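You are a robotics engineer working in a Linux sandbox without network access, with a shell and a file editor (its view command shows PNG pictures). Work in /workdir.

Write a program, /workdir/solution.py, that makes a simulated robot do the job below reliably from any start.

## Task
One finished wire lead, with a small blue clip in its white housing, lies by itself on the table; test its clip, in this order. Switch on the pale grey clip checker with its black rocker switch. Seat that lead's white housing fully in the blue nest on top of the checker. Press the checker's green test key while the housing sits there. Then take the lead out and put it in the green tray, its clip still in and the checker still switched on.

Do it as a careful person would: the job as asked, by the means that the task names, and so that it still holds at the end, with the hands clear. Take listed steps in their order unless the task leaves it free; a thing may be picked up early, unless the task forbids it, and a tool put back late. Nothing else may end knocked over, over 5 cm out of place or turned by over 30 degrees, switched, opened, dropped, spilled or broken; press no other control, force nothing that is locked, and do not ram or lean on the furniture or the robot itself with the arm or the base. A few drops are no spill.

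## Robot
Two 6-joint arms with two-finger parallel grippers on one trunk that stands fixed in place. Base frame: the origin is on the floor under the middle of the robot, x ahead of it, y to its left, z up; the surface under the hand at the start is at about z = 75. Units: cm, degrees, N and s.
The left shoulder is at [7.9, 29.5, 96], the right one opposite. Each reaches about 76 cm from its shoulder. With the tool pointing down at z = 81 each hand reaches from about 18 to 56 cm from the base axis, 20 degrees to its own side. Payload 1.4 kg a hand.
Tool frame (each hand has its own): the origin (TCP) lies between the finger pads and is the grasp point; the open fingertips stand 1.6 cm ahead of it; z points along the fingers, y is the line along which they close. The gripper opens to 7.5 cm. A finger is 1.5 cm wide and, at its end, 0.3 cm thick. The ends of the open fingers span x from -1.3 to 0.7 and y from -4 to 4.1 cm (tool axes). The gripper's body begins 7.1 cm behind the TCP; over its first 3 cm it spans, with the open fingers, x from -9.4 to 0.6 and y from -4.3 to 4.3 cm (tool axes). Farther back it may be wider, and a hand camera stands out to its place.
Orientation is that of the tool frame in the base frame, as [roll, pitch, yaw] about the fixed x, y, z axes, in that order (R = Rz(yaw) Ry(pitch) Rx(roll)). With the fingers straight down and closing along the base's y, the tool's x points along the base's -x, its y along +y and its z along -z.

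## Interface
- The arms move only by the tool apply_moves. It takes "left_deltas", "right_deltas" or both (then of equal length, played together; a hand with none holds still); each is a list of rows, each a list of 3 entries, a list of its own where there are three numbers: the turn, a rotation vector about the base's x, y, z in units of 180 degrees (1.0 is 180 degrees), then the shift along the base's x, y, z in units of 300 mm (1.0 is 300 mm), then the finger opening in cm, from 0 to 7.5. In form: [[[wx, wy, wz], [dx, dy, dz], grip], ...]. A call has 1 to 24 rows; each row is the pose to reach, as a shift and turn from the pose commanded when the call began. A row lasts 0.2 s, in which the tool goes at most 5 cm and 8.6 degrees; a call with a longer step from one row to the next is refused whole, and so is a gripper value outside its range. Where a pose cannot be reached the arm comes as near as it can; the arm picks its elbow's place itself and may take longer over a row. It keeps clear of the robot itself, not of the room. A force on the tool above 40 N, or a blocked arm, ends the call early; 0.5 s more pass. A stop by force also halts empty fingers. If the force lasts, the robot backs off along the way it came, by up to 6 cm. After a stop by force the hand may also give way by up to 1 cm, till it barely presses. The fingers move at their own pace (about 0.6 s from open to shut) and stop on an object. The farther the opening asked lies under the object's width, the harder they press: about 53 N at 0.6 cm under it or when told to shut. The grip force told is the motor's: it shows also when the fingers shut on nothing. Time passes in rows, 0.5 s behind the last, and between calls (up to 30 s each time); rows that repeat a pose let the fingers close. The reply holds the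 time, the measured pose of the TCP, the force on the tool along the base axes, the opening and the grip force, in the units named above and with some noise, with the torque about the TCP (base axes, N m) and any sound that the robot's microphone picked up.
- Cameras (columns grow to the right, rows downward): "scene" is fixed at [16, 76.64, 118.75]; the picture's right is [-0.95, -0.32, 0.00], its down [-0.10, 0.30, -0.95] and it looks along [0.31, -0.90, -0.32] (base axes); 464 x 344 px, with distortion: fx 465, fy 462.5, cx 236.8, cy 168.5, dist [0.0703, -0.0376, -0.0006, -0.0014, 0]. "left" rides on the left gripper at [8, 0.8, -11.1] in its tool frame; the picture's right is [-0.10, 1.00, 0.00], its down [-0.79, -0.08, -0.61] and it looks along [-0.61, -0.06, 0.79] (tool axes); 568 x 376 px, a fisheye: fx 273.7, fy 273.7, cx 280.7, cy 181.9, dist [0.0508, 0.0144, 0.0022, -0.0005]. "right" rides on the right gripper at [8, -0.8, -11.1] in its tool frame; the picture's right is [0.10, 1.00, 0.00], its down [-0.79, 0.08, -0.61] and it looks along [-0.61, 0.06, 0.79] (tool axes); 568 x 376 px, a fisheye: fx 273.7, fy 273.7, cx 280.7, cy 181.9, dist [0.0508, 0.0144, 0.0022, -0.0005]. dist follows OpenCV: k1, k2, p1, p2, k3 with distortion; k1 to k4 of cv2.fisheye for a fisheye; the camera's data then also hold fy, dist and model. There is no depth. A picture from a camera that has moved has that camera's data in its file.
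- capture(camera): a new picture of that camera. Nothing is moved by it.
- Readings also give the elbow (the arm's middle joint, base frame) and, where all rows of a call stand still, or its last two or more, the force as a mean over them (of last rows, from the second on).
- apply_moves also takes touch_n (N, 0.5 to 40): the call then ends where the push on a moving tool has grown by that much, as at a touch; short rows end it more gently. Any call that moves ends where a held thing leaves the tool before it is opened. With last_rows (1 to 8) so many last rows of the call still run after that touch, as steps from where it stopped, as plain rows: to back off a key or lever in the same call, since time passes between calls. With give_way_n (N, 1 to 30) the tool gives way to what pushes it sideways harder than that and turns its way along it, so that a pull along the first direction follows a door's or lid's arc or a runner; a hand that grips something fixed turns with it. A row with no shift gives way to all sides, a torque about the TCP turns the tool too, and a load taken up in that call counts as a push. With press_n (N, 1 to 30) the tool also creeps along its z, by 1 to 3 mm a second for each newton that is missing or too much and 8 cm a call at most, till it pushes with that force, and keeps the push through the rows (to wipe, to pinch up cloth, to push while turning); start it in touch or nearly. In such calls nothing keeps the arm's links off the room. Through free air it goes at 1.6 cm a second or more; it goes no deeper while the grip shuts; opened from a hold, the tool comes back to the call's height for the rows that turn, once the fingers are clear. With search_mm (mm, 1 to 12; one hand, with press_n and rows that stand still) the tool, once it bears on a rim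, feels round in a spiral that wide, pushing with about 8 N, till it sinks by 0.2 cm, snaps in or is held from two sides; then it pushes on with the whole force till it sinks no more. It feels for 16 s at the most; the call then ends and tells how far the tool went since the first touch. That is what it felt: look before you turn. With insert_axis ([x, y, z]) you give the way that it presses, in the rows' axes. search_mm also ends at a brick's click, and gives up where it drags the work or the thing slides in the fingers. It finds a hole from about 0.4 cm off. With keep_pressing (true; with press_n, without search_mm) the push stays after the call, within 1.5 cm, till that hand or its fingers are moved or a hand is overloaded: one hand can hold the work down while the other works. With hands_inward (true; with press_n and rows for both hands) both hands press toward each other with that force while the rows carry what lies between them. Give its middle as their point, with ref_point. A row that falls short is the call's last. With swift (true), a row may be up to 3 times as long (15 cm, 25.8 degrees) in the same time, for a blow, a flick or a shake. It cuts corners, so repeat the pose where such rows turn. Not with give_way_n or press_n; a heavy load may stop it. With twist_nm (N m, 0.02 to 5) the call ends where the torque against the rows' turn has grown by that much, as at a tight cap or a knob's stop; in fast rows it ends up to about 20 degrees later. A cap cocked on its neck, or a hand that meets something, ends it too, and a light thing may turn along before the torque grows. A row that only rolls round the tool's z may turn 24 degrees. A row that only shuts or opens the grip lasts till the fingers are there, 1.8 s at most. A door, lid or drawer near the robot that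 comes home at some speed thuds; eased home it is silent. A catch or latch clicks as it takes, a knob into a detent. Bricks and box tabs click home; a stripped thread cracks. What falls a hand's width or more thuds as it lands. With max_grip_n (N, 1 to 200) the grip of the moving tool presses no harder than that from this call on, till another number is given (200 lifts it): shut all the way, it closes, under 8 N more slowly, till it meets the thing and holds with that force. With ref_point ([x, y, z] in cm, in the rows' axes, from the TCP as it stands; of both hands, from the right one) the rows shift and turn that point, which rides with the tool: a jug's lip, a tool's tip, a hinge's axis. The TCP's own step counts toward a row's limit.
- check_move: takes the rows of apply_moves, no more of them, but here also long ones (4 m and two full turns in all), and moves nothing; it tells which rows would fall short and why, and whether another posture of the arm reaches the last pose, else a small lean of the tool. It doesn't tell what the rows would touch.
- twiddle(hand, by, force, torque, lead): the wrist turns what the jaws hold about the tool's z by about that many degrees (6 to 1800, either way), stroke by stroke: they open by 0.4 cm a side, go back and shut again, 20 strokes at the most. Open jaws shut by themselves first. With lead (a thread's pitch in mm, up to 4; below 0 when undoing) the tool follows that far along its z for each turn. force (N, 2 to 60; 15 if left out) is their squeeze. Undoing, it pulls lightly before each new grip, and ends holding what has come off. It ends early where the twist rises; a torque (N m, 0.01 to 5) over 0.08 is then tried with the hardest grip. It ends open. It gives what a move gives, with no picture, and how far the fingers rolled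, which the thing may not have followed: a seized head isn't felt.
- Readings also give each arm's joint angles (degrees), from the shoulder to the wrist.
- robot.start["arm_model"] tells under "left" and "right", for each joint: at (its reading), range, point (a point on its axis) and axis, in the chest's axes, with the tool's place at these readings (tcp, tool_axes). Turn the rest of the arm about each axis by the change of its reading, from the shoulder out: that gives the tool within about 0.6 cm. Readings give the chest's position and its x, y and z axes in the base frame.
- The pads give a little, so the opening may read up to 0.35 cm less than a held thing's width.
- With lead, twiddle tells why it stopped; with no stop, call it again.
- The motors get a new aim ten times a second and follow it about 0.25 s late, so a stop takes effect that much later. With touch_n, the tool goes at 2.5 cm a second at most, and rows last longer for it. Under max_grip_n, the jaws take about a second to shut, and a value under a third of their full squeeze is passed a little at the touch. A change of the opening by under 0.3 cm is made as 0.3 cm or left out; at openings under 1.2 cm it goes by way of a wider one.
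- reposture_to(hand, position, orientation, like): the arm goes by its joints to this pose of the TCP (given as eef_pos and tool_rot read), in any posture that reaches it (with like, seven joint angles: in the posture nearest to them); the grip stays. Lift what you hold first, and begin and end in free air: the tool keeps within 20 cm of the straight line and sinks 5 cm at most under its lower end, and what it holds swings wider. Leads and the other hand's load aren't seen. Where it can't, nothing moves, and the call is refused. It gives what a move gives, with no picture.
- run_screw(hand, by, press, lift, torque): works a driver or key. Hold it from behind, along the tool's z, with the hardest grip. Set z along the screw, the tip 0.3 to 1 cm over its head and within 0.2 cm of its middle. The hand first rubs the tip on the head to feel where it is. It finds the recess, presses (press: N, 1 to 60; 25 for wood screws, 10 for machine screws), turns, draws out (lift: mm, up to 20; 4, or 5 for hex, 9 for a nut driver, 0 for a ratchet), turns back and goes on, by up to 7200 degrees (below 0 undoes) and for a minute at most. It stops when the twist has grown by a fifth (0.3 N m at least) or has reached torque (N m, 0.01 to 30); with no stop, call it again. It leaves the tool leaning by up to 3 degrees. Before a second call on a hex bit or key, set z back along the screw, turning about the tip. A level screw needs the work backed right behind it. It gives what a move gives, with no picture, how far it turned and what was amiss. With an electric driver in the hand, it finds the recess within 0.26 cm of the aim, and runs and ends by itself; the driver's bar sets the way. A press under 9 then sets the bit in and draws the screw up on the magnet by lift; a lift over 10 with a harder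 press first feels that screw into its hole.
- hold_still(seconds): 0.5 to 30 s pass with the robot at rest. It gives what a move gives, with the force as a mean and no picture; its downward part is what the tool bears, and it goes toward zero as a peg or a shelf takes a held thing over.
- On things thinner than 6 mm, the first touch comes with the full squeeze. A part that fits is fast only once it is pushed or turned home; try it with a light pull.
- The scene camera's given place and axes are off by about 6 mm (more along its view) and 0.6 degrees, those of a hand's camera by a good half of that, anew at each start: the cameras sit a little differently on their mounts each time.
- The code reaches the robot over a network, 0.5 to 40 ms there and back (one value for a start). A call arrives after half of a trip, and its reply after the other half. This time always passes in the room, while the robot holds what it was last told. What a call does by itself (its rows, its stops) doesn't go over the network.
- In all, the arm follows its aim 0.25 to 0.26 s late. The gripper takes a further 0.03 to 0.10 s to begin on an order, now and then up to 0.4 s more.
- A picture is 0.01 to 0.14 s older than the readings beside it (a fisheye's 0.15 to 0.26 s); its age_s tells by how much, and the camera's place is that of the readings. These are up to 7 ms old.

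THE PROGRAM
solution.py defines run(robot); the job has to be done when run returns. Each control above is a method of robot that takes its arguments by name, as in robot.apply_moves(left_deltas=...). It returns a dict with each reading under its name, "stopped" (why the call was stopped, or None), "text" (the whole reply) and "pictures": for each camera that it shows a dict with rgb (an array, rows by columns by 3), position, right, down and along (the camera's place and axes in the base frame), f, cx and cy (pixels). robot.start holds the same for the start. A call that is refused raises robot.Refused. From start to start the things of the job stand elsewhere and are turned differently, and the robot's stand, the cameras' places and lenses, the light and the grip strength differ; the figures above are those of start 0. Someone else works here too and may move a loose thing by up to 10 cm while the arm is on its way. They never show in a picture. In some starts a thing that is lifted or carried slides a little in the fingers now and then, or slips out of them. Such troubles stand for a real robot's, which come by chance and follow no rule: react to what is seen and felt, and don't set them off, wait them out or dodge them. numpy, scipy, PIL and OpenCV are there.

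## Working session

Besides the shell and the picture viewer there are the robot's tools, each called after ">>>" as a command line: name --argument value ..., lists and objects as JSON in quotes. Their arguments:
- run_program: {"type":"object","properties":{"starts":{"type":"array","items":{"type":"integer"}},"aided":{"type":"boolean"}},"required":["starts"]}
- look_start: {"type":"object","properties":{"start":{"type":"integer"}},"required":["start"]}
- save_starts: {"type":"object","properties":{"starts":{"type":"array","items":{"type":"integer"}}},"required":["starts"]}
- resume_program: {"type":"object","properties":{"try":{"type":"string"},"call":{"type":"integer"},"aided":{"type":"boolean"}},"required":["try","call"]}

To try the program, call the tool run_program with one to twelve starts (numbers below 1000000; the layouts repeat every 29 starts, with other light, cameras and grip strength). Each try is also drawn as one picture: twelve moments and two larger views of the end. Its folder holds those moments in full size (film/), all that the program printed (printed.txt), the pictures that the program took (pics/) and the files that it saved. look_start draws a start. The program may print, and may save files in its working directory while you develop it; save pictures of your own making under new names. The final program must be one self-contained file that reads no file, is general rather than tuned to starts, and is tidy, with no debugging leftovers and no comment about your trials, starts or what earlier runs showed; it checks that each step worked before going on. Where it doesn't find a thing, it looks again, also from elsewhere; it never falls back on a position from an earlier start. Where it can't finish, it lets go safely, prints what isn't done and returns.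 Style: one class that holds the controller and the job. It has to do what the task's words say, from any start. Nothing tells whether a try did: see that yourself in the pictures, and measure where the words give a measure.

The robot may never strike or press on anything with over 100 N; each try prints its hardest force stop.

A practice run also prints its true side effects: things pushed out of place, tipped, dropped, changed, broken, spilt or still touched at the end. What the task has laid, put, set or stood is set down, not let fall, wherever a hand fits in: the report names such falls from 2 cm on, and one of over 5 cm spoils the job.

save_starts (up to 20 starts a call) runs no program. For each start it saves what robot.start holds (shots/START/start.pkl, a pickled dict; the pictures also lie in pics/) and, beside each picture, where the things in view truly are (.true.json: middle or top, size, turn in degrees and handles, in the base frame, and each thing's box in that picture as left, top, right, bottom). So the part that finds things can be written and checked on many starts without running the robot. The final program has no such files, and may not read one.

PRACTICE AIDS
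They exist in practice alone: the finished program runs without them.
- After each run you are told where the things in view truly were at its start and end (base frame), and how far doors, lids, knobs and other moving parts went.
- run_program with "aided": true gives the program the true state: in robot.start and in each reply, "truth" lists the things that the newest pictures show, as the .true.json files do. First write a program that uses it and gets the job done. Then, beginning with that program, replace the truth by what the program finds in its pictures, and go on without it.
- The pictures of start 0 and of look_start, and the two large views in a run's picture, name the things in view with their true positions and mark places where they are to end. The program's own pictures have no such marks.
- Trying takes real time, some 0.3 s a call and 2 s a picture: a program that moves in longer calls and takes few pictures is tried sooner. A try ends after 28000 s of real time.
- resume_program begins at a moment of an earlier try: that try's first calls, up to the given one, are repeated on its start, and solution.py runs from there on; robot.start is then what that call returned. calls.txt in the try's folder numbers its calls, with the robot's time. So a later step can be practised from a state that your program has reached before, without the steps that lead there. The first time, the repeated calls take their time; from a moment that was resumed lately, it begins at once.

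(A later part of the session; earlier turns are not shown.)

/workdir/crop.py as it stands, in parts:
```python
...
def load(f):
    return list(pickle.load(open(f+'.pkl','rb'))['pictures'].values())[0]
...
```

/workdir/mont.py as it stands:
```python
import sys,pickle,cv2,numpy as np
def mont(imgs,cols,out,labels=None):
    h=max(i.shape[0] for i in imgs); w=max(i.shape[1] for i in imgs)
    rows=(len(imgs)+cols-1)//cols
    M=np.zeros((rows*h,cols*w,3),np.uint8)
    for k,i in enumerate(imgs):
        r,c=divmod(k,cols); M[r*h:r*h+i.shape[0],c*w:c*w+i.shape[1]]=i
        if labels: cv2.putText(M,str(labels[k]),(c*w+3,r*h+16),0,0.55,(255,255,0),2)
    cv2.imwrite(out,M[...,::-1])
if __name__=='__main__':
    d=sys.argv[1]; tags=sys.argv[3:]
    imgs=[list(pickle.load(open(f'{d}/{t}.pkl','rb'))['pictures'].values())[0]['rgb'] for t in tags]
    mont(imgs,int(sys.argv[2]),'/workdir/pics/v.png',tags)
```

```bash
cd /workdir && ls && cat dev/core.py
```

```text
crop.py
dev
dry.py
kin.py
mont.py
pics
runs
shots
solution.py
start0
tab.py
"""Tests the clip of the lone wire lead in the clip checker, then lays the lead in the green tray.

Units are cm and degrees. A pose is a 4 x 4 matrix. The housing's frame has x toward its nose and y across its
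width. The checker's frame has its origin in the middle of the nest's mouth, z up and the test key toward -x.
"""
from itertools import product
from types import SimpleNamespace

import cv2
import numpy as np
from scipy.optimize import least_squares
from scipy.spatial.transform import Rotation

HANDS = ("left", "right")
TABLE = 75.0

HOUSING = np.array([1.2, 0.55, 0.4])  # half sizes, as for all boxes below
WIRE = 12.0
TRAY = np.array([8.3, 4.25, 1.3])
NEST_HEIGHT, NEST_DEPTH, DECK = 5.7, 1.3, -1.645
NEST, MOUTH = np.array([1.49, 1.59, -DECK / 2]), np.array([0.475, 0.615])
CASE_AT, CASE = np.array([-1.22, -3.16, (DECK - NEST_HEIGHT) / 2]), np.array([4.97, 6.46, (DECK + NEST_HEIGHT) / 2])
KEY_TOP, KEY_RADIUS = np.array([-3.9, -3.2, -0.8]), 0.8
ROCKER_AT, ROCKER, ROCKER_TILT = np.array([-3.9, 0.61, DECK]), np.array([0.684, 1.087, 0.537]), 12.0
LAMPS = {"no clip": (-1.75, -5.0, -1.57), "pass": (-0.28, -5.0, -1.57), "power": (1.19, -5.0, -1.57)}
LAMP_RADIUS = 0.3

TIP_Z, TIP_FRONT, TIP_BACK = 1.6, 0.59, -0.52  # the end of a finger, in the tool's frame
WRIST_TO_TCP, WRIST_LINK, FOREARM_BEND = np.array([4.4, 0.0, 16.63]), 7.4, 13.76
JOINTS = [0, 1, 3, 4, 5, 6]  # the third of the seven readings belongs to no joint
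X, Y, Z = np.eye(3)


# ---------------------------------------------------------------- geometry

def unit(v):
    return v / np.linalg.norm(v, axis=-1, keepdims=True)


def turn(axis, degrees):
    """The rotation matrix about the x (0), y (1) or z (2) axis."""
    c, s = np.cos(np.radians(degrees)), np.sin(np.radians(degrees))
    i, j = (axis + 1) % 3, (axis + 2) % 3
    matrix = np.eye(3)
    matrix[i, i], matrix[i, j], matrix[j, i], matrix[j, j] = c, -s, s, c
    return matrix


def pose(position=(0, 0, 0), rotation=np.eye(3)):
    matrix = np.eye(4)
    matrix[:3, :3], matrix[:3, 3] = rotation, position
    return matrix


def inverse(frame):
    return pose(-frame[:3, 3] @ frame[:3, :3], frame[:3, :3].T)


def place(frame, points):
    return np.asarray(points, float) @ frame[:3, :3].T + frame[:3, 3]


def shifted(frame, shift):
    return pose(frame[:3, 3] + shift, frame[:3, :3])


def nudged(frame, step):
    """The frame after a shift (step[:3]) and a turn (step[3:]) along its own axes."""
    return frame @ pose(step[:3], cv2.Rodrigues(np.radians(step[3:]))[0])


def difference(frame, other):
    """The step that nudges one frame into the other."""
    between = inverse(frame) @ other
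    return np.r_[between[:3, 3], Rotation.from_matrix(between[:3, :3]).as_rotvec(degrees=True)]


def heading(vector):
    return np.degrees(np.arctan2(vector[1], vector[0]))


def angle(a, b):
    return np.degrees(np.arccos(np.clip(unit(a) @ unit(b), -1, 1)))


def facing(tilt, yaw):
    """The tool's rotation when it is raised from straight down by tilt, toward yaw, its camera underneath."""
    return turn(2, yaw) @ turn(1, 180 - tilt)


# ---------------------------------------------------------------- kinematics

def read_arm(start, hand):
    model = start["arm_model"][hand]
    points = np.array(model["point"]) + start["chest position"]
    return SimpleNamespace(
        side=1 if hand == "left" else -1, base=np.r_[points[0, :2], points[1, 2]],
        shoulder=np.linalg.norm(points[1, :2] - points[0, :2]), upper=np.linalg.norm(points[3] - points[1]),
        fore=np.linalg.norm(points[4] - points[3]), limits=np.array(model["range"])[JOINTS])


def forward(arm, q):
    pitches = np.radians([q[1], q[1] + q[2] - FOREARM_BEND, q[1] + q[2] + q[3]])
    links = np.array([arm.upper, arm.fore, WRIST_LINK])
    swing = turn(2, -arm.side * q[0])
    wrist = swing @ [arm.shoulder + links @ np.sin(pitches), 0, links @ np.cos(pitches)]
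    rotation = swing @ turn(1, q[1] + q[2] + q[3]) @ turn(0, arm.side * (90 - q[4])) @ turn(2, -arm.side * q[5])
    return pose(arm.base + wrist + rotation @ WRIST_TO_TCP, rotation)


def backward(arm, tool):
    """The joint angles for a pose of the tool; NaN where the arm is too short."""
    wrist = place(tool, -WRIST_TO_TCP) - arm.base
    swing = heading(wrist)
    m = turn(2, -swing) @ tool[:3, :3]
    pitch = np.arctan2(m[0, 2], m[2, 2]) % (2 * np.pi)
    lean, roll = np.degrees([np.arcsin(np.clip(-m[1, 2], -1, 1)), np.arctan2(m[1, 0], m[1, 1])])
    out = np.hypot(*wrist[:2]) - arm.shoulder - WRIST_LINK * np.sin(pitch)
    up = wrist[2] - WRIST_LINK * np.cos(pitch)
    cosine = (out ** 2 + up ** 2 - arm.upper ** 2 - arm.fore ** 2) / (2 * arm.upper * arm.fore)
    if abs(cosine) > 1:
        return np.full(6, np.nan)
    bend = np.arccos(cosine)
    shoulder = np.degrees(np.arctan2(out, up) - np.arctan2(arm.fore * np.sin(bend), arm.upper + arm.fore * cosine))
    elbow = np.degrees(bend) + FOREARM_BEND
    return np.array([-arm.side * swing, shoulder, elbow, np.degrees(pitch) - shoulder - elbow,
                     90 - arm.side * lean, -arm.side * roll])


def joint_room(arm, q):
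    """Degrees left to the nearest joint limit or to a stretched elbow; below zero where q cannot be taken."""
    if np.isnan(q).any():
        return -1.0
    return min((q - arm.limits[:, 0]).min(), (arm.limits[:, 1] - q).min(), (q[2] - FOREARM_BEND - 14) / 2)


# ---------------------------------------------------------------- cameras

def read_view(picture):
    """A hand camera's picture in linear light, with its lens and the pose that the robot gives for it."""
    u, _, w = np.linalg.svd(np.array([picture["right"], picture["down"], picture["along"]], float).T)
    linear = (np.asarray(picture["rgb"], np.float32) / 255) ** 2.2
    return SimpleNamespace(
        linear=linear, log=np.log(cv2.GaussianBlur(linear, (0, 0), 0.8) + 0.004), given=pose(picture["position"], u @ w),
        focal=np.array([picture["f"], picture.get("fy", picture["f"])]), middle=np.array([picture["cx"], picture["cy"]]),
        lens=np.r_[np.asarray(picture["dist"], float)[::-1], 1.0], size=np.array(linear.shape[1::-1]))


def project(view, points):
    """Pixels of points in the camera's frame."""
    radius = np.hypot(points[..., 0], points[..., 1]) + 1e-9
    theta = np.arctan2(radius, points[..., 2])
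    scale = theta * np.polyval(view.lens, np.minimum(theta, 1.6) ** 2) / radius
    return points[..., :2] * scale[..., None] * view.focal + view.middle


def in_picture(view, pixels, margin=3):
    return np.all((pixels >= margin) & (pixels < view.size - margin), axis=-1)


def sample(image, pixels, how=cv2.INTER_LINEAR):
    return cv2.remap(image, pixels.astype(np.float32), None, how, borderMode=cv2.BORDER_REPLICATE)


def gripper_mask(view):
    """Where the camera's own gripper covers the picture."""
    mask = np.zeros(view.size[::-1], np.uint8)
    half, to_camera = view.opening / 2, inverse(view.mount)
    pieces = [[(x, y, z) for x in (-9, 1.2) for y in (-5.5, 0, 5.5) for z in (-6.0, -9)]]
    for side in (-1, 1):
        pieces.append([(x, side * (half + out), z) for x, out, z in (
            (0.7, -0.1, 1.7), (0.7, 0.45, 1.7), (-0.6, -0.1, 1.7), (-4.5, -0.1, -2.5), (-8, -0.1, -6),
            (0.8, -0.1, -6), (0.8, 2.2, -6))])
    for piece in pieces:
        cv2.fillConvexPoly(mask, cv2.convexHull(project(view, place(to_camera, piece)).round().astype(np.int32)), 1)
    mask[int(project(view, place(to_camera, [0, 0, -6.5]))[1]):] = 1
    return mask


def top_view(view, height, low, high, step):
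    """The picture laid on a level plane: its points, their log colours and which of them the camera sees."""
    xs, ys = np.arange(low[0], high[0], step), np.arange(low[1], high[1], step)
    points = np.stack(np.broadcast_arrays(xs[None], ys[:, None], height), -1)
    pixels = project(view, place(inverse(view.camera), points))
    seen = in_picture(view, pixels) & (sample(gripper_mask(view), pixels, cv2.INTER_NEAREST) == 0)
    return points, sample(view.log, pixels), seen


# ---------------------------------------------------------------- outlines
# An outline is what an eye sees of a thing's edges, in the thing's frame: an array of rows that hold a point, the
# outward direction there, and the mix of red, green and blue that grows in that direction.

def outline(points, outward, mix):
    points = np.reshape(points, (-1, 3))
    return np.hstack([points, np.reshape(outward, (-1, 3)), np.tile(np.asarray(mix, float), (len(points), 1))])


def edge_outline(eye, start, end, inside, mix, count, span=(0.15, 0.85)):
    start, end = np.asarray(start, float), np.asarray(end, float)
    points = start + np.linspace(*span, count)[:, None] * (end - start)
    outward = unit(np.cross(end - start, points - eye))
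    return outline(points, outward * np.sign(((points - inside) * outward).sum(1))[:, None], mix)


def box_outline(eye, frame, half, bevel, mix, count, standing=False):
    """The silhouette of a box with rounded edges; a standing box has sharp edges at its foot."""
    eye, parts = place(inverse(frame), eye), [np.zeros((0, 9))]
    for along, sign_a, sign_b in product(range(3), (-1, 1), (-1, 1)):
        a, b = (along + 1) % 3, (along + 2) % 3
        if (sign_a * eye[a] > half[a]) == (sign_b * eye[b] > half[b]):
            continue
        corner = np.zeros(3)
        corner[[a, b]] = sign_a, sign_b
        radius = 0 if standing and corner[2] < 0 else bevel
        middle, reach = corner * (half - radius), np.eye(3)[along] * (half[along] - bevel)
        part = edge_outline(eye, middle - reach, middle + reach, middle - corner, mix, count, (0.1, 0.9))
        parts.append(outline(place(frame, part[:, :3] + radius * part[:, 3:6]), part[:, 3:6] @ frame[:3, :3].T, mix))
    return np.vstack(parts)


def face_outline(eye, half, height, mix, counts):
    """The four edges of a level rectangle."""
    corners = [(sx * half[0], sy * half[1], height) for sx, sy in ((1, -1), (1, 1), (-1, 1), (-1, -1))]
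    return np.vstack([edge_outline(eye, corners[i], corners[(i + 1) % 4], height * Z, mix, counts[i % 2], (0.2, 0.8))
                      for i in range(4)])


def key_outline(eye):
    parts = []
    for side, height, bevel in ((0, KEY_TOP[2], 0.12), (180, DECK, 0.0)):
        around = np.radians(heading(KEY_TOP - eye) + side + np.linspace(-77, 77, 10))
        radial = np.c_[np.cos(around), np.sin(around), 0 * around]
        points = np.r_[KEY_TOP[:2], height - bevel] + (KEY_RADIUS - bevel) * radial
        outward = unit(np.cross(np.cross(Z, radial), points - eye))
        outward *= np.sign((outward * (radial + (Z if bevel else -Z))).sum(1))[:, None]
        parts.append(outline(points + bevel * outward, outward, (1, 0, 0)))
    return np.vstack(parts)


def lamp_outline(eye, middle):
    across = unit(np.cross(middle - eye, Z))
    around = np.linspace(0, 2 * np.pi, 8, endpoint=False)[:, None]
    outward = np.cos(around) * across + np.sin(around) * np.cross(unit(middle - eye), across)
    return outline(middle + LAMP_RADIUS * outward, outward, (0, 0, 1))


def behind_box(eye, points, frame, half):
    """Which points a box hides from the eye."""
    eye, points = place(inverse(frame), eye), place(inverse(frame), points)
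    way = points - eye + 1e-9
    first, second = (-half - eye) / way, (half - eye) / way
    enter = np.minimum(first, second).max(1)
    return (enter < np.maximum(first, second).min(1)) & (enter < 0.995)


def checker_outline(eye, switched_on):
    rocker = pose(ROCKER_AT, turn(0, ROCKER_TILT if switched_on else -ROCKER_TILT))
    nest = pose((0, 0, DECK / 2))
    case = box_outline(eye, pose(CASE_AT), CASE, 0.47, (0, 0, -1), 14)
    parts = [np.vstack([box_outline(eye, nest, NEST, 0.04, (1, 0, 0), 8, standing=True),
                        face_outline(eye, MOUTH, 0, (0, 0.5, 0.5), (5, 5))[:20 if eye[2] > 3 else 0]]),
             key_outline(eye), box_outline(eye, rocker, ROCKER, 0.12, (0.3, 0.4, 0.3), 5),
             np.vstack([lamp_outline(eye, np.array(middle)) for middle in LAMPS.values()])]
    parts = [part[part[:, 2] > DECK - 0.02] for part in parts] + [case[case[:, 2] > 0.5 - NEST_HEIGHT]]
    solids = [(nest, NEST + 0.1), (pose(KEY_TOP - 0.45 * Z), np.array([0.8, 0.8, 0.55])), (rocker, ROCKER + 0.1)]
    for i, (frame, half) in enumerate(solids):
        parts = [part if k == i else part[~behind_box(eye, part[:, :3], frame, half)] for k, part in enumerate(parts)]
    return np.vstack(parts)


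def finger_outline(eye, opening):
    parts, mix = [], (0.3, 0.4, 0.3)
    for side in (-1, 1):
        y = side * opening / 2
        front, back, outer = (TIP_FRONT, y, TIP_Z), (TIP_BACK, y, TIP_Z), (TIP_FRONT, y + side * 0.3, TIP_Z)
        inside = np.array([0, y + side * 0.4, 0])
        parts += [edge_outline(eye, front, outer, inside, mix, 3, (0.35, 0.65)),
                  edge_outline(eye, front, back, inside, mix, 4, (0.3, 0.8)),
                  edge_outline(eye, back, (TIP_BACK - 1.32, y, 0.1), inside, mix, 6, (0.2, 1.0)),
                  edge_outline(eye, outer, (TIP_FRONT + 0.05, y + side * 0.747, -1.2), inside, mix, 8, (0.15, 0.9))]
    return np.vstack(parts)


def draw_outline(view, in_camera, edges, masked):
    """The edges of an outline that are in the picture, with their pixels and their outward directions there."""
    pixels = project(view, place(in_camera, edges[:, :3]))
    normals = unit(project(view, place(in_camera, edges[:, :3] + 0.02 * edges[:, 3:6])) - pixels)
    keep = in_picture(view, pixels)
    if masked and len(edges):
        keep &= sample(gripper_mask(view), pixels[None], cv2.INTER_NEAREST)[0] == 0
    return edges[keep], pixels[keep], normals[keep]


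def match_outline(view, in_camera, shape, reach, depths=(0,), rolls=(0,), masked=True):
    """Slides an outline over the picture; gives the thing's pose in the camera where the contrast fits best."""
    best, stride = (-np.inf, in_camera), 1 if reach <= 12 else 2
    shifts = np.array(list(product(range(-reach, reach + 1, stride), repeat=2)))
    for depth, roll in product(depths, rolls):
        sight = unit(in_camera[:3, 3])
        rolled = cv2.Rodrigues(np.radians(roll) * sight)[0]
        trial = pose(in_camera[:3, 3] + depth * sight, rolled @ in_camera[:3, :3])
        edges, pixels, normals = draw_outline(view, trial, shape(inverse(trial)[:3, 3]), masked)
        if len(edges) < 8:
            continue
        spots = pixels + shifts[:, None]
        rise = ((sample(view.log, spots + 1.5 * normals) - sample(view.log, spots - 1.5 * normals)) * edges[:, 6:]).sum(2)
        scores = np.clip(rise, -0.4, 0.6).mean(1)
        if scores.max() > best[0]:
            near = project(view, trial[:3, 3] + 0.01 * np.eye(3)) - project(view, trial[:3, 3])
            best = scores.max(), shifted(trial, 0.01 * np.linalg.pinv(near.T) @ shifts[scores.argmax()])
    return best[1]


def find_edges(view, edges, pixels, normals, reach):
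    """Along each normal, the offset of the steepest rise, and whether there is a clear one."""
    steps = np.arange(-reach - 1, reach + 1.01, 0.25)
    line = pixels[:, None] + steps[:, None] * normals[:, None]
    colours = sum(sample(view.linear, line + k * (normals[:, ::-1] * (1, -1))[:, None], cv2.INTER_CUBIC) for k in (-1, 0, 1))
    profile = (colours * edges[:, None, 6:]).sum(2)
    rise = profile[:, 4:] - profile[:, :-4]
    rows, peak = np.arange(len(edges)), rise[:, 2:-2].argmax(1) + 2
    before, top, after = rise[rows, peak - 2], rise[rows, peak], rise[rows, peak + 2]
    offsets = steps[peak + 2] + 0.25 * (after - before) / np.maximum(2 * top - before - after, 1e-6)
    return offsets, (top >= np.maximum(before, after)) & (top > 0.05 * np.abs(profile).mean(1) + 0.002)


def fit_outline(sights, guess, spread, reaches, prior=None, masked=True):
    """Fits a thing's pose to its edges in one or more pictures.

    Each sight holds a view, the pose of the common frame in its camera, and the thing's outline as a function of the
    eye. spread says how far the pose may lie from the prior. Gives the pose, its covariance and the share of the
    outline that was found."""
    frame, prior, stiffness = guess, guess if prior is None else prior, np.diag(1 / np.square(spread))
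    information, share = stiffness, 0.0
    for reach in reaches:
        found, total = [], 0
        for view, to_camera, shape in sights:
            in_camera = to_camera @ frame
            edges, pixels, normals = draw_outline(view, in_camera, shape(inverse(in_camera)[:3, 3]), masked)
            if len(edges):
                offsets, clear = find_edges(view, edges, pixels, normals, reach)
                found.append((view, to_camera, edges[clear, :3], (pixels + offsets[:, None] * normals)[clear], normals[clear]))
                total += len(edges)
        if total < 8:
            break

        def misses(trial):
            return np.concatenate([((project(view, place(to_camera @ trial, points)) - targets) * normals).sum(1)
                                   for view, to_camera, points, targets, normals in found])

        for _ in range(3):
            miss = misses(frame)
            slopes = np.array([misses(nudged(frame, 1e-3 * axis)) - miss for axis in np.eye(6)]) / 1e-3
            weights = (1 + (miss / (0.35 * reach)) ** 2) ** -2 / 0.5 ** 2
            information = (slopes * weights) @ slopes.T + stiffness
            frame = nudged(frame, np.linalg.solve(information, stiffness @ difference(frame, prior) - slopes @ (weights * miss)))
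        share = np.sum(np.abs(misses(frame)) < 0.7) / total
    return SimpleNamespace(pose=frame, covariance=np.linalg.inv(information), share=share)


def nominal_mount(side):
    right, along = unit(np.array([-0.0975 * side, 0.9952, 0])), np.array([-0.609, -0.0597 * side, 0.791])
    along = unit(along - right * (along @ right))
    return pose((8.0, 0.8 * side, -11.1), np.c_[right, np.cross(along, right), along])


def fit_mount(view, mount):
    """Where the camera truly sits on its gripper, from the fingertips in its picture."""
    def shape(eye):
        return finger_outline(eye, view.opening)

    rough = match_outline(view, inverse(mount), shape, 20, depths=(-0.8, -0.4, 0, 0.4, 0.8), masked=False)
    fit = fit_outline([(view, np.eye(4), shape)], rough, [0.5] * 3 + [0.01, 0.01, 0.2], (3, 2, 1.5), masked=False)
    return inverse(fit.pose), fit.share
```

```bash
cd /workdir && cat dev/base1.py && cat dev/t_top.py && cat solution.py | tail -80 && ls dev
```

```text
import numpy as np, pickle, cv2, os, time
from scipy.spatial.transform import Rotation as Rot
np.set_printoptions(precision=2,suppress=True,linewidth=200)
def rot(axis,deg):
    return Rot.from_euler(axis,deg,degrees=True).as_matrix()
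DOWN=np.diag([-1.,1,-1])
def tool(tilt,yaw=0,roll=0):
    return rot('z',yaw)@rot('y',-tilt)@DOWN@rot('z',roll)
class Arm:
    """joints: heading, shoulder, elbow, pitch, swing, roll"""
    def __init__(s,hand,m,chest):
        s.side=1 if hand=='left' else -1
        pt=np.array(m['point'])+chest; at=np.array(m['at']); ax=np.array(m['axis'])
        s.base=np.r_[pt[0,:2],pt[1,2]]
        s.off=2.0; s.l1=np.linalg.norm(pt[3]-pt[1]); s.l2=np.linalg.norm(pt[4]-pt[3]); s.bend=13.76; s.l3=7.4
        s.tcp=np.array([4.4,0,16.63])
        s.rng=np.array(m['range'])[[0,1,3,4,5,6]]
    def fk(s,q):
        h=-s.side*q[0]; Z=rot('z',h)
        a1,a2,a3=np.radians([q[1],q[1]+q[2]-s.bend,q[1]+q[2]+q[3]])
        w=np.array([s.off+s.l1*np.sin(a1)+s.l2*np.sin(a2)+s.l3*np.sin(a3),0,s.l1*np.cos(a1)+s.l2*np.cos(a2)+s.l3*np.cos(a3)])
        R=Z@rot('y',np.degrees(a3))@rot('x',-s.side*(q[4]-90))@rot('z',-s.side*q[5])
        return s.base+Z@w+R@s.tcp,R
    def ik(s,p,R):
        w=p-R@s.tcp-s.base; h=np.degrees(np.arctan2(w[1],w[0]))
        a3,sw,ro=Rot.from_matrix(rot('z',-h)@R).as_euler('YXZ',degrees=True); a3=a3%360
        r=np.hypot(w[0],w[1])-s.off-s.l3*np.sin(np.radians(a3)); z=w[2]-s.l3*np.cos(np.radians(a3))
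        c=(r*r+z*z-s.l1**2-s.l2**2)/(2*s.l1*s.l2)
        if abs(c)>1: return None
        e=np.arccos(c); a1=np.degrees(np.arctan2(r,z)-np.arctan2(s.l2*np.sin(e),s.l1+s.l2*c)); e=np.degrees(e)+s.bend
        return np.array([-s.side*h,a1,e,a3-a1-e,90-s.side*sw,-s.side*ro])
    def ok(s,q,m=1):
        return q is not None and np.all(q>s.rng[:,0]+m) and np.all(q<s.rng[:,1]-m) and q[2]>25
class X:
    def __init__(s,robot):
        s.r=robot; s.last=dict(robot.start); s.grip={h:robot.start[h+'_gripper_width'] for h in ('left','right')}; s.log=[]
        s.truth={t['name']:t for t in robot.start.get('truth',[])}
        s.arm={h:Arm(h,robot.start['arm_model'][h],np.array(robot.start['chest position'])) for h in s.grip}
        s.cmd={h:s.pose(h) for h in s.grip}
    def pose(s,h):
        return np.array(s.last[h+'_eef_pos']),Rot.from_euler('xyz',s.last[h+'_tool_rot'],degrees=True).as_matrix()
    def q(s,h): return np.array(s.last[h+'_joint angles'])[[0,1,3,4,5,6]]
    def take(s,rep):
        s.last.update(rep); return rep
    def play(s,h,poses,grip=None,**kw):
        if grip is not None: s.grip[h]=grip
        for k in range(0,len(poses),24):
            p0,R0=s.cmd[h]; part=poses[k:k+24]
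            rows=[[list(Rot.from_matrix(R@R0.T).as_rotvec()/np.pi),list((p-p0)/30),s.grip[h]] for p,R in part]
            rep=s.take(s.r.apply_moves(**{h+'_deltas':rows},**kw))
            s.cmd[h]=part[-1]
            if rep['stopped']:
                print('STOP',rep['stopped']); s.cmd[h]=s.pose(h); break
        return rep
    def goto(s,h,p,R,joint=True,speed=1.0,hold=3,quiet=False,**kw):
        A=s.arm[h]; p=np.array(p,float); p0,R0=s.cmd[h]
        q0,q1=A.ik(p0,R0),A.ik(p,R)
        assert A.ok(q1),(p,q1)
        w=Rot.from_matrix(R@R0.T).as_rotvec()
        n=max(1,int(np.ceil(max(np.linalg.norm(p-p0)/2.5,np.degrees(np.linalg.norm(w))/5,np.abs(q1-q0).max()/6)/speed)))
        u=np.arange(1,n+1)/n; u=0.5*u+0.5*(1-np.cos(np.pi*u))/2
        poses=[A.fk(q0+(q1-q0)*t) if joint else (p0+(p-p0)*t,Rot.from_rotvec(w*t).as_matrix()@R0) for t in u]
        poses[-1]=(p,R)
        rep=s.play(h,poses+[poses[-1]]*hold,**kw)
        if not quiet: s.show(h,'goto')
        return rep
    def show(s,h,tag):
        p,R=s.cmd[h]; p1,R1=s.pose(h)
        print(f"{s.last['clock']:.1f}",tag,h[0],p,'err',p1-p,Rot.from_matrix(R1@R.T).as_rotvec(degrees=True).round(1),'F',s.last[h+'_ft_force'],'dq',(s.q(h)-s.arm[h].ik(p,R)).round(1),'w',s.last[h+'_gripper_width'])
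    def snap(s,cam,tag):
        rep=dict(s.last); rep.update(s.r.capture(camera=cam)); rep['cmd']=dict(s.cmd)
        pickle.dump(rep,open(f'{tag}.pkl','wb'))
        return rep
import sys
class Tee:
    def __init__(s): s.f=open('log.txt','w')
    def write(s,t): s.f.write(t); s.f.flush()
    def flush(s): pass
def camat(c,R): return np.array(c)-R@np.array([8,0,-11.1])
import sys,pickle,json; sys.path[:0]=['/workdir','/workdir/dev']
from core import *
from mont import mont
def sview(s,h):
    d=pickle.load(open(f'/workdir/shots/{s}/start.pkl','rb')); v=read_view(d['pictures'][h]); v.opening=d[h+'_gripper_width']
    m=nominal_mount(1 if h=='left' else -1); v.mount,v.share=fit_mount(v,m); v.camera=v.given@inverse(m)@v.mount
    v.truth={}
    for c in ('scene','left','right'):
        for t in json.load(open(f'/workdir/shots/{s}/pics/000_{c}.true.json'))['things']: v.truth.setdefault(t['name'],t)
    return v
if __name__=='__main__':
    out=[];sh=[]
    for s in range(0,29):
        for h in HANDS:
            v=sview(s,h); sh.append(v.share); c=np.array(v.truth['finished wire lead']['centre'])
            P,L,S=top_view(v,75.7,c-[12,5,0],c+[5,5,0],.1)
            out.append(((np.exp(L)**(1/2.2))*255*(.5+.5*S[...,None])).clip(0,255).astype(np.uint8))
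    print(np.round(sh,2)); mont(out,8,'/workdir/pics/v.png')
    def __init__(s,hand,m,chest):
        s.side=1 if hand=='left' else -1
        pt=np.array(m['point'])+chest; at=np.array(m['at']); ax=np.array(m['axis'])
        s.base=np.r_[pt[0,:2],pt[1,2]]
        s.off=2.0; s.l1=np.linalg.norm(pt[3]-pt[1]); s.l2=np.linalg.norm(pt[4]-pt[3]); s.bend=13.76; s.l3=7.4
        s.tcp=np.array([4.4,0,16.63])
        s.rng=np.array(m['range'])[[0,1,3,4,5,6]]
    def fk(s,q):
        h=-s.side*q[0]; Z=rot('z',h)
        a1,a2,a3=np.radians([q[1],q[1]+q[2]-s.bend,q[1]+q[2]+q[3]])
        w=np.array([s.off+s.l1*np.sin(a1)+s.l2*np.sin(a2)+s.l3*np.sin(a3),0,s.l1*np.cos(a1)+s.l2*np.cos(a2)+s.l3*np.cos(a3)])
        R=Z@rot('y',np.degrees(a3))@rot('x',-s.side*(q[4]-90))@rot('z',-s.side*q[5])
        return s.base+Z@w+R@s.tcp,R
    def ik(s,p,R):
        w=p-R@s.tcp-s.base; h=np.degrees(np.arctan2(w[1],w[0]))
        a3,sw,ro=Rot.from_matrix(rot('z',-h)@R).as_euler('YXZ',degrees=True); a3=a3%360
        r=np.hypot(w[0],w[1])-s.off-s.l3*np.sin(np.radians(a3)); z=w[2]-s.l3*np.cos(np.radians(a3))
        c=(r*r+z*z-s.l1**2-s.l2**2)/(2*s.l1*s.l2)
        if abs(c)>1: return None
        e=np.arccos(c); a1=np.degrees(np.arctan2(r,z)-np.arctan2(s.l2*np.sin(e),s.l1+s.l2*c)); e=np.degrees(e)+s.bend
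        return np.array([-s.side*h,a1,e,a3-a1-e,90-s.side*sw,-s.side*ro])
    def ok(s,q,m=1):
        return q is not None and np.all(q>s.rng[:,0]+m) and np.all(q<s.rng[:,1]-m) and q[2]>25
class X:
    def __init__(s,robot):
        s.r=robot; s.last=dict(robot.start); s.grip={h:robot.start[h+'_gripper_width'] for h in ('left','right')}; s.log=[]
        s.truth={t['name']:t for t in robot.start.get('truth',[])}
        s.arm={h:Arm(h,robot.start['arm_model'][h],np.array(robot.start['chest position'])) for h in s.grip}
        s.cmd={h:s.pose(h) for h in s.grip}
    def pose(s,h):
        return np.array(s.last[h+'_eef_pos']),Rot.from_euler('xyz',s.last[h+'_tool_rot'],degrees=True).as_matrix()
    def q(s,h): return np.array(s.last[h+'_joint angles'])[[0,1,3,4,5,6]]
    def take(s,rep):
        s.last.update(rep); return rep
    def play(s,h,poses,grip=None,**kw):
        if grip is not None: s.grip[h]=grip
        for k in range(0,len(poses),24):
            p0,R0=s.cmd[h]; part=poses[k:k+24]
            rows=[[list(Rot.from_matrix(R@R0.T).as_rotvec()/np.pi),list((p-p0)/30),s.grip[h]] for p,R in part]
            rep=s.take(s.r.apply_moves(**{h+'_deltas':rows},**kw))
            s.cmd[h]=part[-1]
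            if rep['stopped']:
                print('STOP',rep['stopped']); s.cmd[h]=s.pose(h); break
        return rep
    def goto(s,h,p,R,joint=True,speed=1.0,hold=3,quiet=False,**kw):
        A=s.arm[h]; p=np.array(p,float); p0,R0=s.cmd[h]
        q0,q1=A.ik(p0,R0),A.ik(p,R)
        assert A.ok(q1),(p,q1)
        w=Rot.from_matrix(R@R0.T).as_rotvec()
        n=max(1,int(np.ceil(max(np.linalg.norm(p-p0)/2.5,np.degrees(np.linalg.norm(w))/5,np.abs(q1-q0).max()/6)/speed)))
        u=np.arange(1,n+1)/n; u=0.5*u+0.5*(1-np.cos(np.pi*u))/2
        poses=[A.fk(q0+(q1-q0)*t) if joint else (p0+(p-p0)*t,Rot.from_rotvec(w*t).as_matrix()@R0) for t in u]
        poses[-1]=(p,R)
        rep=s.play(h,poses+[poses[-1]]*hold,**kw)
        if not quiet: s.show(h,'goto')
        return rep
    def show(s,h,tag):
        p,R=s.cmd[h]; p1,R1=s.pose(h)
        print(f"{s.last['clock']:.1f}",tag,h[0],p,'err',p1-p,Rot.from_matrix(R1@R.T).as_rotvec(degrees=True).round(1),'F',s.last[h+'_ft_force'],'dq',(s.q(h)-s.arm[h].ik(p,R)).round(1),'w',s.last[h+'_gripper_width'])
    def snap(s,cam,tag):
        rep=dict(s.last); rep.update(s.r.capture(camera=cam)); rep['cmd']=dict(s.cmd)
        pickle.dump(rep,open(f'{tag}.pkl','wb'))
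        return rep
import sys
class Tee:
    def __init__(s): s.f=open('log.txt','w')
    def write(s,t): s.f.write(t); s.f.flush()
    def flush(s): pass
def camat(c,R): return np.array(c)-R@np.array([8,0,-11.1])
def run(robot):
    sys.stdout=Tee()
    x=X(robot); Q=pickle.load(open('/workdir/dev/calq.pkl','rb'))
    x.goto('left',[28,28,98],tool(0,0))
    for h in ('right','left'):
        sg=1 if h=='left' else -1
        x.goto(h,[42,8*sg,95],tool(25,0))
        for i,q in enumerate(Q[h]):
            x.goto(h,*x.arm[h].fk(q),hold=2); x.snap(h,f'{h[0]}{i:02d}')
        x.goto(h,[42,8*sg,95],tool(25,0))
        x.goto(h,[28,28*sg,98],tool(0,0))
M.pkl
ba.py
base0.py
base1.py
cal.pkl
cal.py
cal2.py
cal3.py
calq.pkl
core.py
fing.py
t_top.py
v0.py
```

View /workdir/start0/pics/000_scene.png

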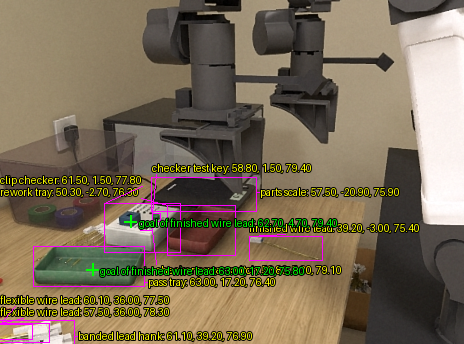

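View /workdir/start0/pics/000_right.png

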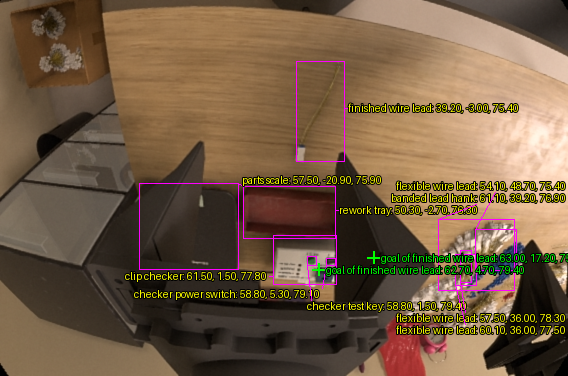

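```bash
cd /workdir && cat mont.py crop.py tab.py dev/cal3.py && python3 -c "
import json
for t in json.load(open('shots/0/pics/000_scene.true.json'))['things']: print(t)
"; ls runs; ls runs/007_start17 | head -20
```

```text
import sys,pickle,cv2,numpy as np
def mont(imgs,cols,out,labels=None):
    h=max(i.shape[0] for i in imgs); w=max(i.shape[1] for i in imgs)
    rows=(len(imgs)+cols-1)//cols
    M=np.zeros((rows*h,cols*w,3),np.uint8)
    for k,i in enumerate(imgs):
        r,c=divmod(k,cols); M[r*h:r*h+i.shape[0],c*w:c*w+i.shape[1]]=i
        if labels: cv2.putText(M,str(labels[k]),(c*w+3,r*h+16),0,0.55,(255,255,0),2)
    cv2.imwrite(out,M[...,::-1])
if __name__=='__main__':
    d=sys.argv[1]; tags=sys.argv[3:]
    imgs=[list(pickle.load(open(f'{d}/{t}.pkl','rb'))['pictures'].values())[0]['rgb'] for t in tags]
    mont(imgs,int(sys.argv[2]),'/workdir/pics/v.png',tags)
import sys,pickle,cv2,numpy as np
from mont import mont
def load(f):
    return list(pickle.load(open(f+'.pkl','rb'))['pictures'].values())[0]
def crop(img,cx,cy,w,h,z,gamma=0.7,grid=True):
    x0,y0=int(cx-w/2),int(cy-h/2)
    M=np.array([[z,0,-x0*z+(z-1)/2],[0,z,-y0*z+(z-1)/2]],float)
    o=cv2.warpAffine(img,M,(w*z,h*z),flags=cv2.INTER_CUBIC)
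    o=((o/255.)**gamma*255).astype(np.uint8)
    if grid:
        for x in range((x0//20+1)*20,x0+w,20):
            u=int((x-x0)*z+(z-1)/2); cv2.line(o,(u,h*z-6),(u,h*z),(255,0,255),1); cv2.putText(o,str(x),(u-12,h*z-8),0,0.4,(255,0,255),1)
        for y in range((y0//20+1)*20,y0+h,20):
            v=int((y-y0)*z+(z-1)/2); cv2.line(o,(0,v),(6,v),(255,0,255),1); cv2.putText(o,str(y),(8,v+4),0,0.4,(255,0,255),1)
    return o
import json,glob,pickle
for s in range(29):
    th={}
    for c in ['scene','right','left']:
        for t in json.load(open(f'shots/{s}/pics/000_{c}.true.json'))['things']:
            th.setdefault(t['name'],t)
    d=pickle.load(open(f'shots/{s}/start.pkl','rb'))
    def f(n):
        t=th.get(n)
        if not t: return f'{n}: -'
        return f"{n.split()[-1]}:{t.get('centre',t.get('top'))} {t.get('yaw','')}"
    print(s,'|'.join(f(n) for n in ['finished wire lead','checker nest','checker test key','checker power switch','pass tray']),'L',d['left_eef_pos'],'R',d['right_eef_pos'],th['checker power switch']['now'],th['finished wire lead']['tilt'], d['pictures']['scene']['position'].round(0))
exec(open('/workdir/dev/base1.py').read())
from scipy.optimize import least_squares
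M,allv=pickle.load(open('/workdir/dev/cal.pkl','rb')); N=np.array([57.7,-0.3,80.7])
d=pickle.load(open('/workdir/shots/17/start.pkl','rb'))
for g in range(4):
    vs=[v for v in allv[22*g:22*g+22] if v['res']<.3]; h=vs[0]['hand']; A=Arm(h,d['arm_model'][h],np.array(d['chest position']))
    for v in vs:
        r=v['rep']; p=np.array(r[h+'_eef_pos']); R=Rot.from_euler('xyz',r[h+'_tool_rot'],degrees=True).as_matrix()
        v['q']=A.ik(p,R); v['qj']=np.array(r[h+'_joint angles'])[[0,1,3,4,5,6]]; v['lc']=R.T@(v['c0']+N-p); v['lR']=R.T@v['R0']; v['dq']=v['q']-A.ik(*r['cmd'][h])
    if g==0: print(np.array([np.r_[v['lc'],v['q']-v['qj'],v['dq']] for v in vs[:8]]))
    lc=np.median([v['lc'] for v in vs],0)
    def res(x):
        o=[]
        for v in vs:
            q=v['q']; a1,a2,a3=np.radians([q[1],q[1]+q[2]-13.76,q[1]+q[2]+q[3]])
            t4=np.sin(a3)*16; t3=t4+25*np.sin(a2)*1.2; t2=t3+26*np.sin(a1)*1.8
            fl=np.array([0,t2*x[12],t3*x[13],t4*x[14],0,0])/50+np.tanh(v['dq']/.2)*np.array([x[15],x[16],x[16],x[16],x[17],x[18]])
            p,R=A.fk(q+x[:6]+fl); c=p+R@(lc+x[6:9]); Rc=R@Rot.from_rotvec(np.radians(x[9:12])).as_matrix()@v['lR']
            o.append(np.r_[(v['c']+N-c)*10,Rot.from_matrix(v['R']@Rc.T).as_rotvec(degrees=True)*3])
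        return np.array(o)
    pr=np.r_[[3]*6,[.3]*3,[.3]*3,[2]*3,[1]*4]
    r=least_squares(lambda x:np.r_[res(x).ravel()*2,x/pr],np.zeros(19),loss='soft_l1')
    o=res(r.x); print(h,r.x,'rms',np.sqrt((o**2).mean(0))/[1,1,1,3,3,3])
{'name': 'checker power switch', 'centre': [58.8, 5.3, 79.1], 'moves': 'turns', 'axis': [1.0, 0.0, 0.0], 'pivot': [58.8, 5.3, 79.0], 'now': -12.0, 'shut_open': [-12.0, 12.0], 'box': [140, 221, 152, 230]}
{'name': 'finished wire lead', 'centre': [39.2, -3.0, 75.4], 'size': [1.1, 0.8, 2.4], 'yaw': -90.0, 'tilt': 90, 'foot_top_z': [75.0, 75.8], 'box': [249, 236, 322, 260]}
{'name': 'checker nest', 'top': [62.7, 4.7, 79.4], 'size': [1.2, 0.9], 'yaw': -90.0}
{'name': 'checker test key', 'centre': [58.8, 1.5, 79.4], 'moves': 'slides', 'axis': [0.0, 0.0, -1.0], 'now': -0.0, 'shut_open': [0.0, 0.3], 'box': [152, 213, 160, 221]}
{'name': 'pass tray', 'centre': [63.0, 17.2, 76.4], 'size': [16.6, 8.5, 2.6], 'yaw': 17.0, 'tilt': 1, 'foot_top_z': [75.0, 77.8], 'box': [33, 246, 144, 286]}
{'name': 'rework tray', 'centre': [50.3, -2.7, 76.3], 'size': [16.6, 8.5, 2.6], 'yaw': -90.0, 'tilt': 0, 'foot_top_z': [75.0, 77.6], 'box': [167, 205, 235, 255]}
{'name': 'flexible wire lead', 'centre': [57.5, 36.0, 78.3], 'size': [1.1, 0.8, 2.4], 'yaw': 122.0, 'tilt': 93, 'foot_top_z': [77.7, 78.8], 'box': [-3, 323, 49, 342]}
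{'name': 'parts scale tare button', 'centre': [48.9, -26.4, 76.9], 'handles': [[48.9, -26.4, 77.1]], 'moves': 'slides', 'axis': [0.0, 0.0, -1.0], 'now': -0.0, 'shut_open': [0.0, 0.2]}
{'name': 'flexible wire lead', 'centre': [60.1, 36.0, 77.5], 'size': [1.1, 0.8, 2.4], 'yaw': 135.0, 'tilt': 89, 'foot_top_z': [77.0, 78.1], 'box': [-2, 324, 32, 339]}
{'name': 'banded lead hank', 'centre': [61.1, 39.2, 76.9], 'size': [15.6, 21.9, 3.8], 'yaw': -90.0, 'tilt': 0, 'foot_top_z': [75.0, 78.8], 'box': [-4, 320, 74, 347]}
{'name': 'parts scale', 'centre': [57.5, -20.9, 75.9], 'size': [17.0, 22.0, 1.8], 'yaw': -90.0, 'tilt': 0, 'foot_top_z': [75.0, 76.8], 'box': [151, 177, 256, 211]}
{'name': 'clip checker', 'centre': [61.5, 1.5, 77.8], 'size': [13.0, 10.0, 5.7], 'yaw': -90.0, 'tilt': 0, 'foot_top_z': [75.0, 80.7], 'box': [104, 203, 180, 252]}
{'name': 'flexible wire lead', 'centre': [54.1, 48.7, 75.4], 'size': [1.1, 0.8, 2.4], 'yaw': 80.0, 'tilt': 90, 'foot_top_z': [75.0, 75.8]}
003_start2
004_start2
005_start17
006_start17
007_start17
007_start46
calls.txt
film
film.png
l00.pkl
l01.pkl
l02.pkl
l03.pkl
l04.pkl
l05.pkl
l06.pkl
l07.pkl
l08.pkl
l09.pkl
l10.pkl
l11.pkl
l12.pkl
l13.pkl
l14.pkl
l15.pkl
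l16.pkl
```

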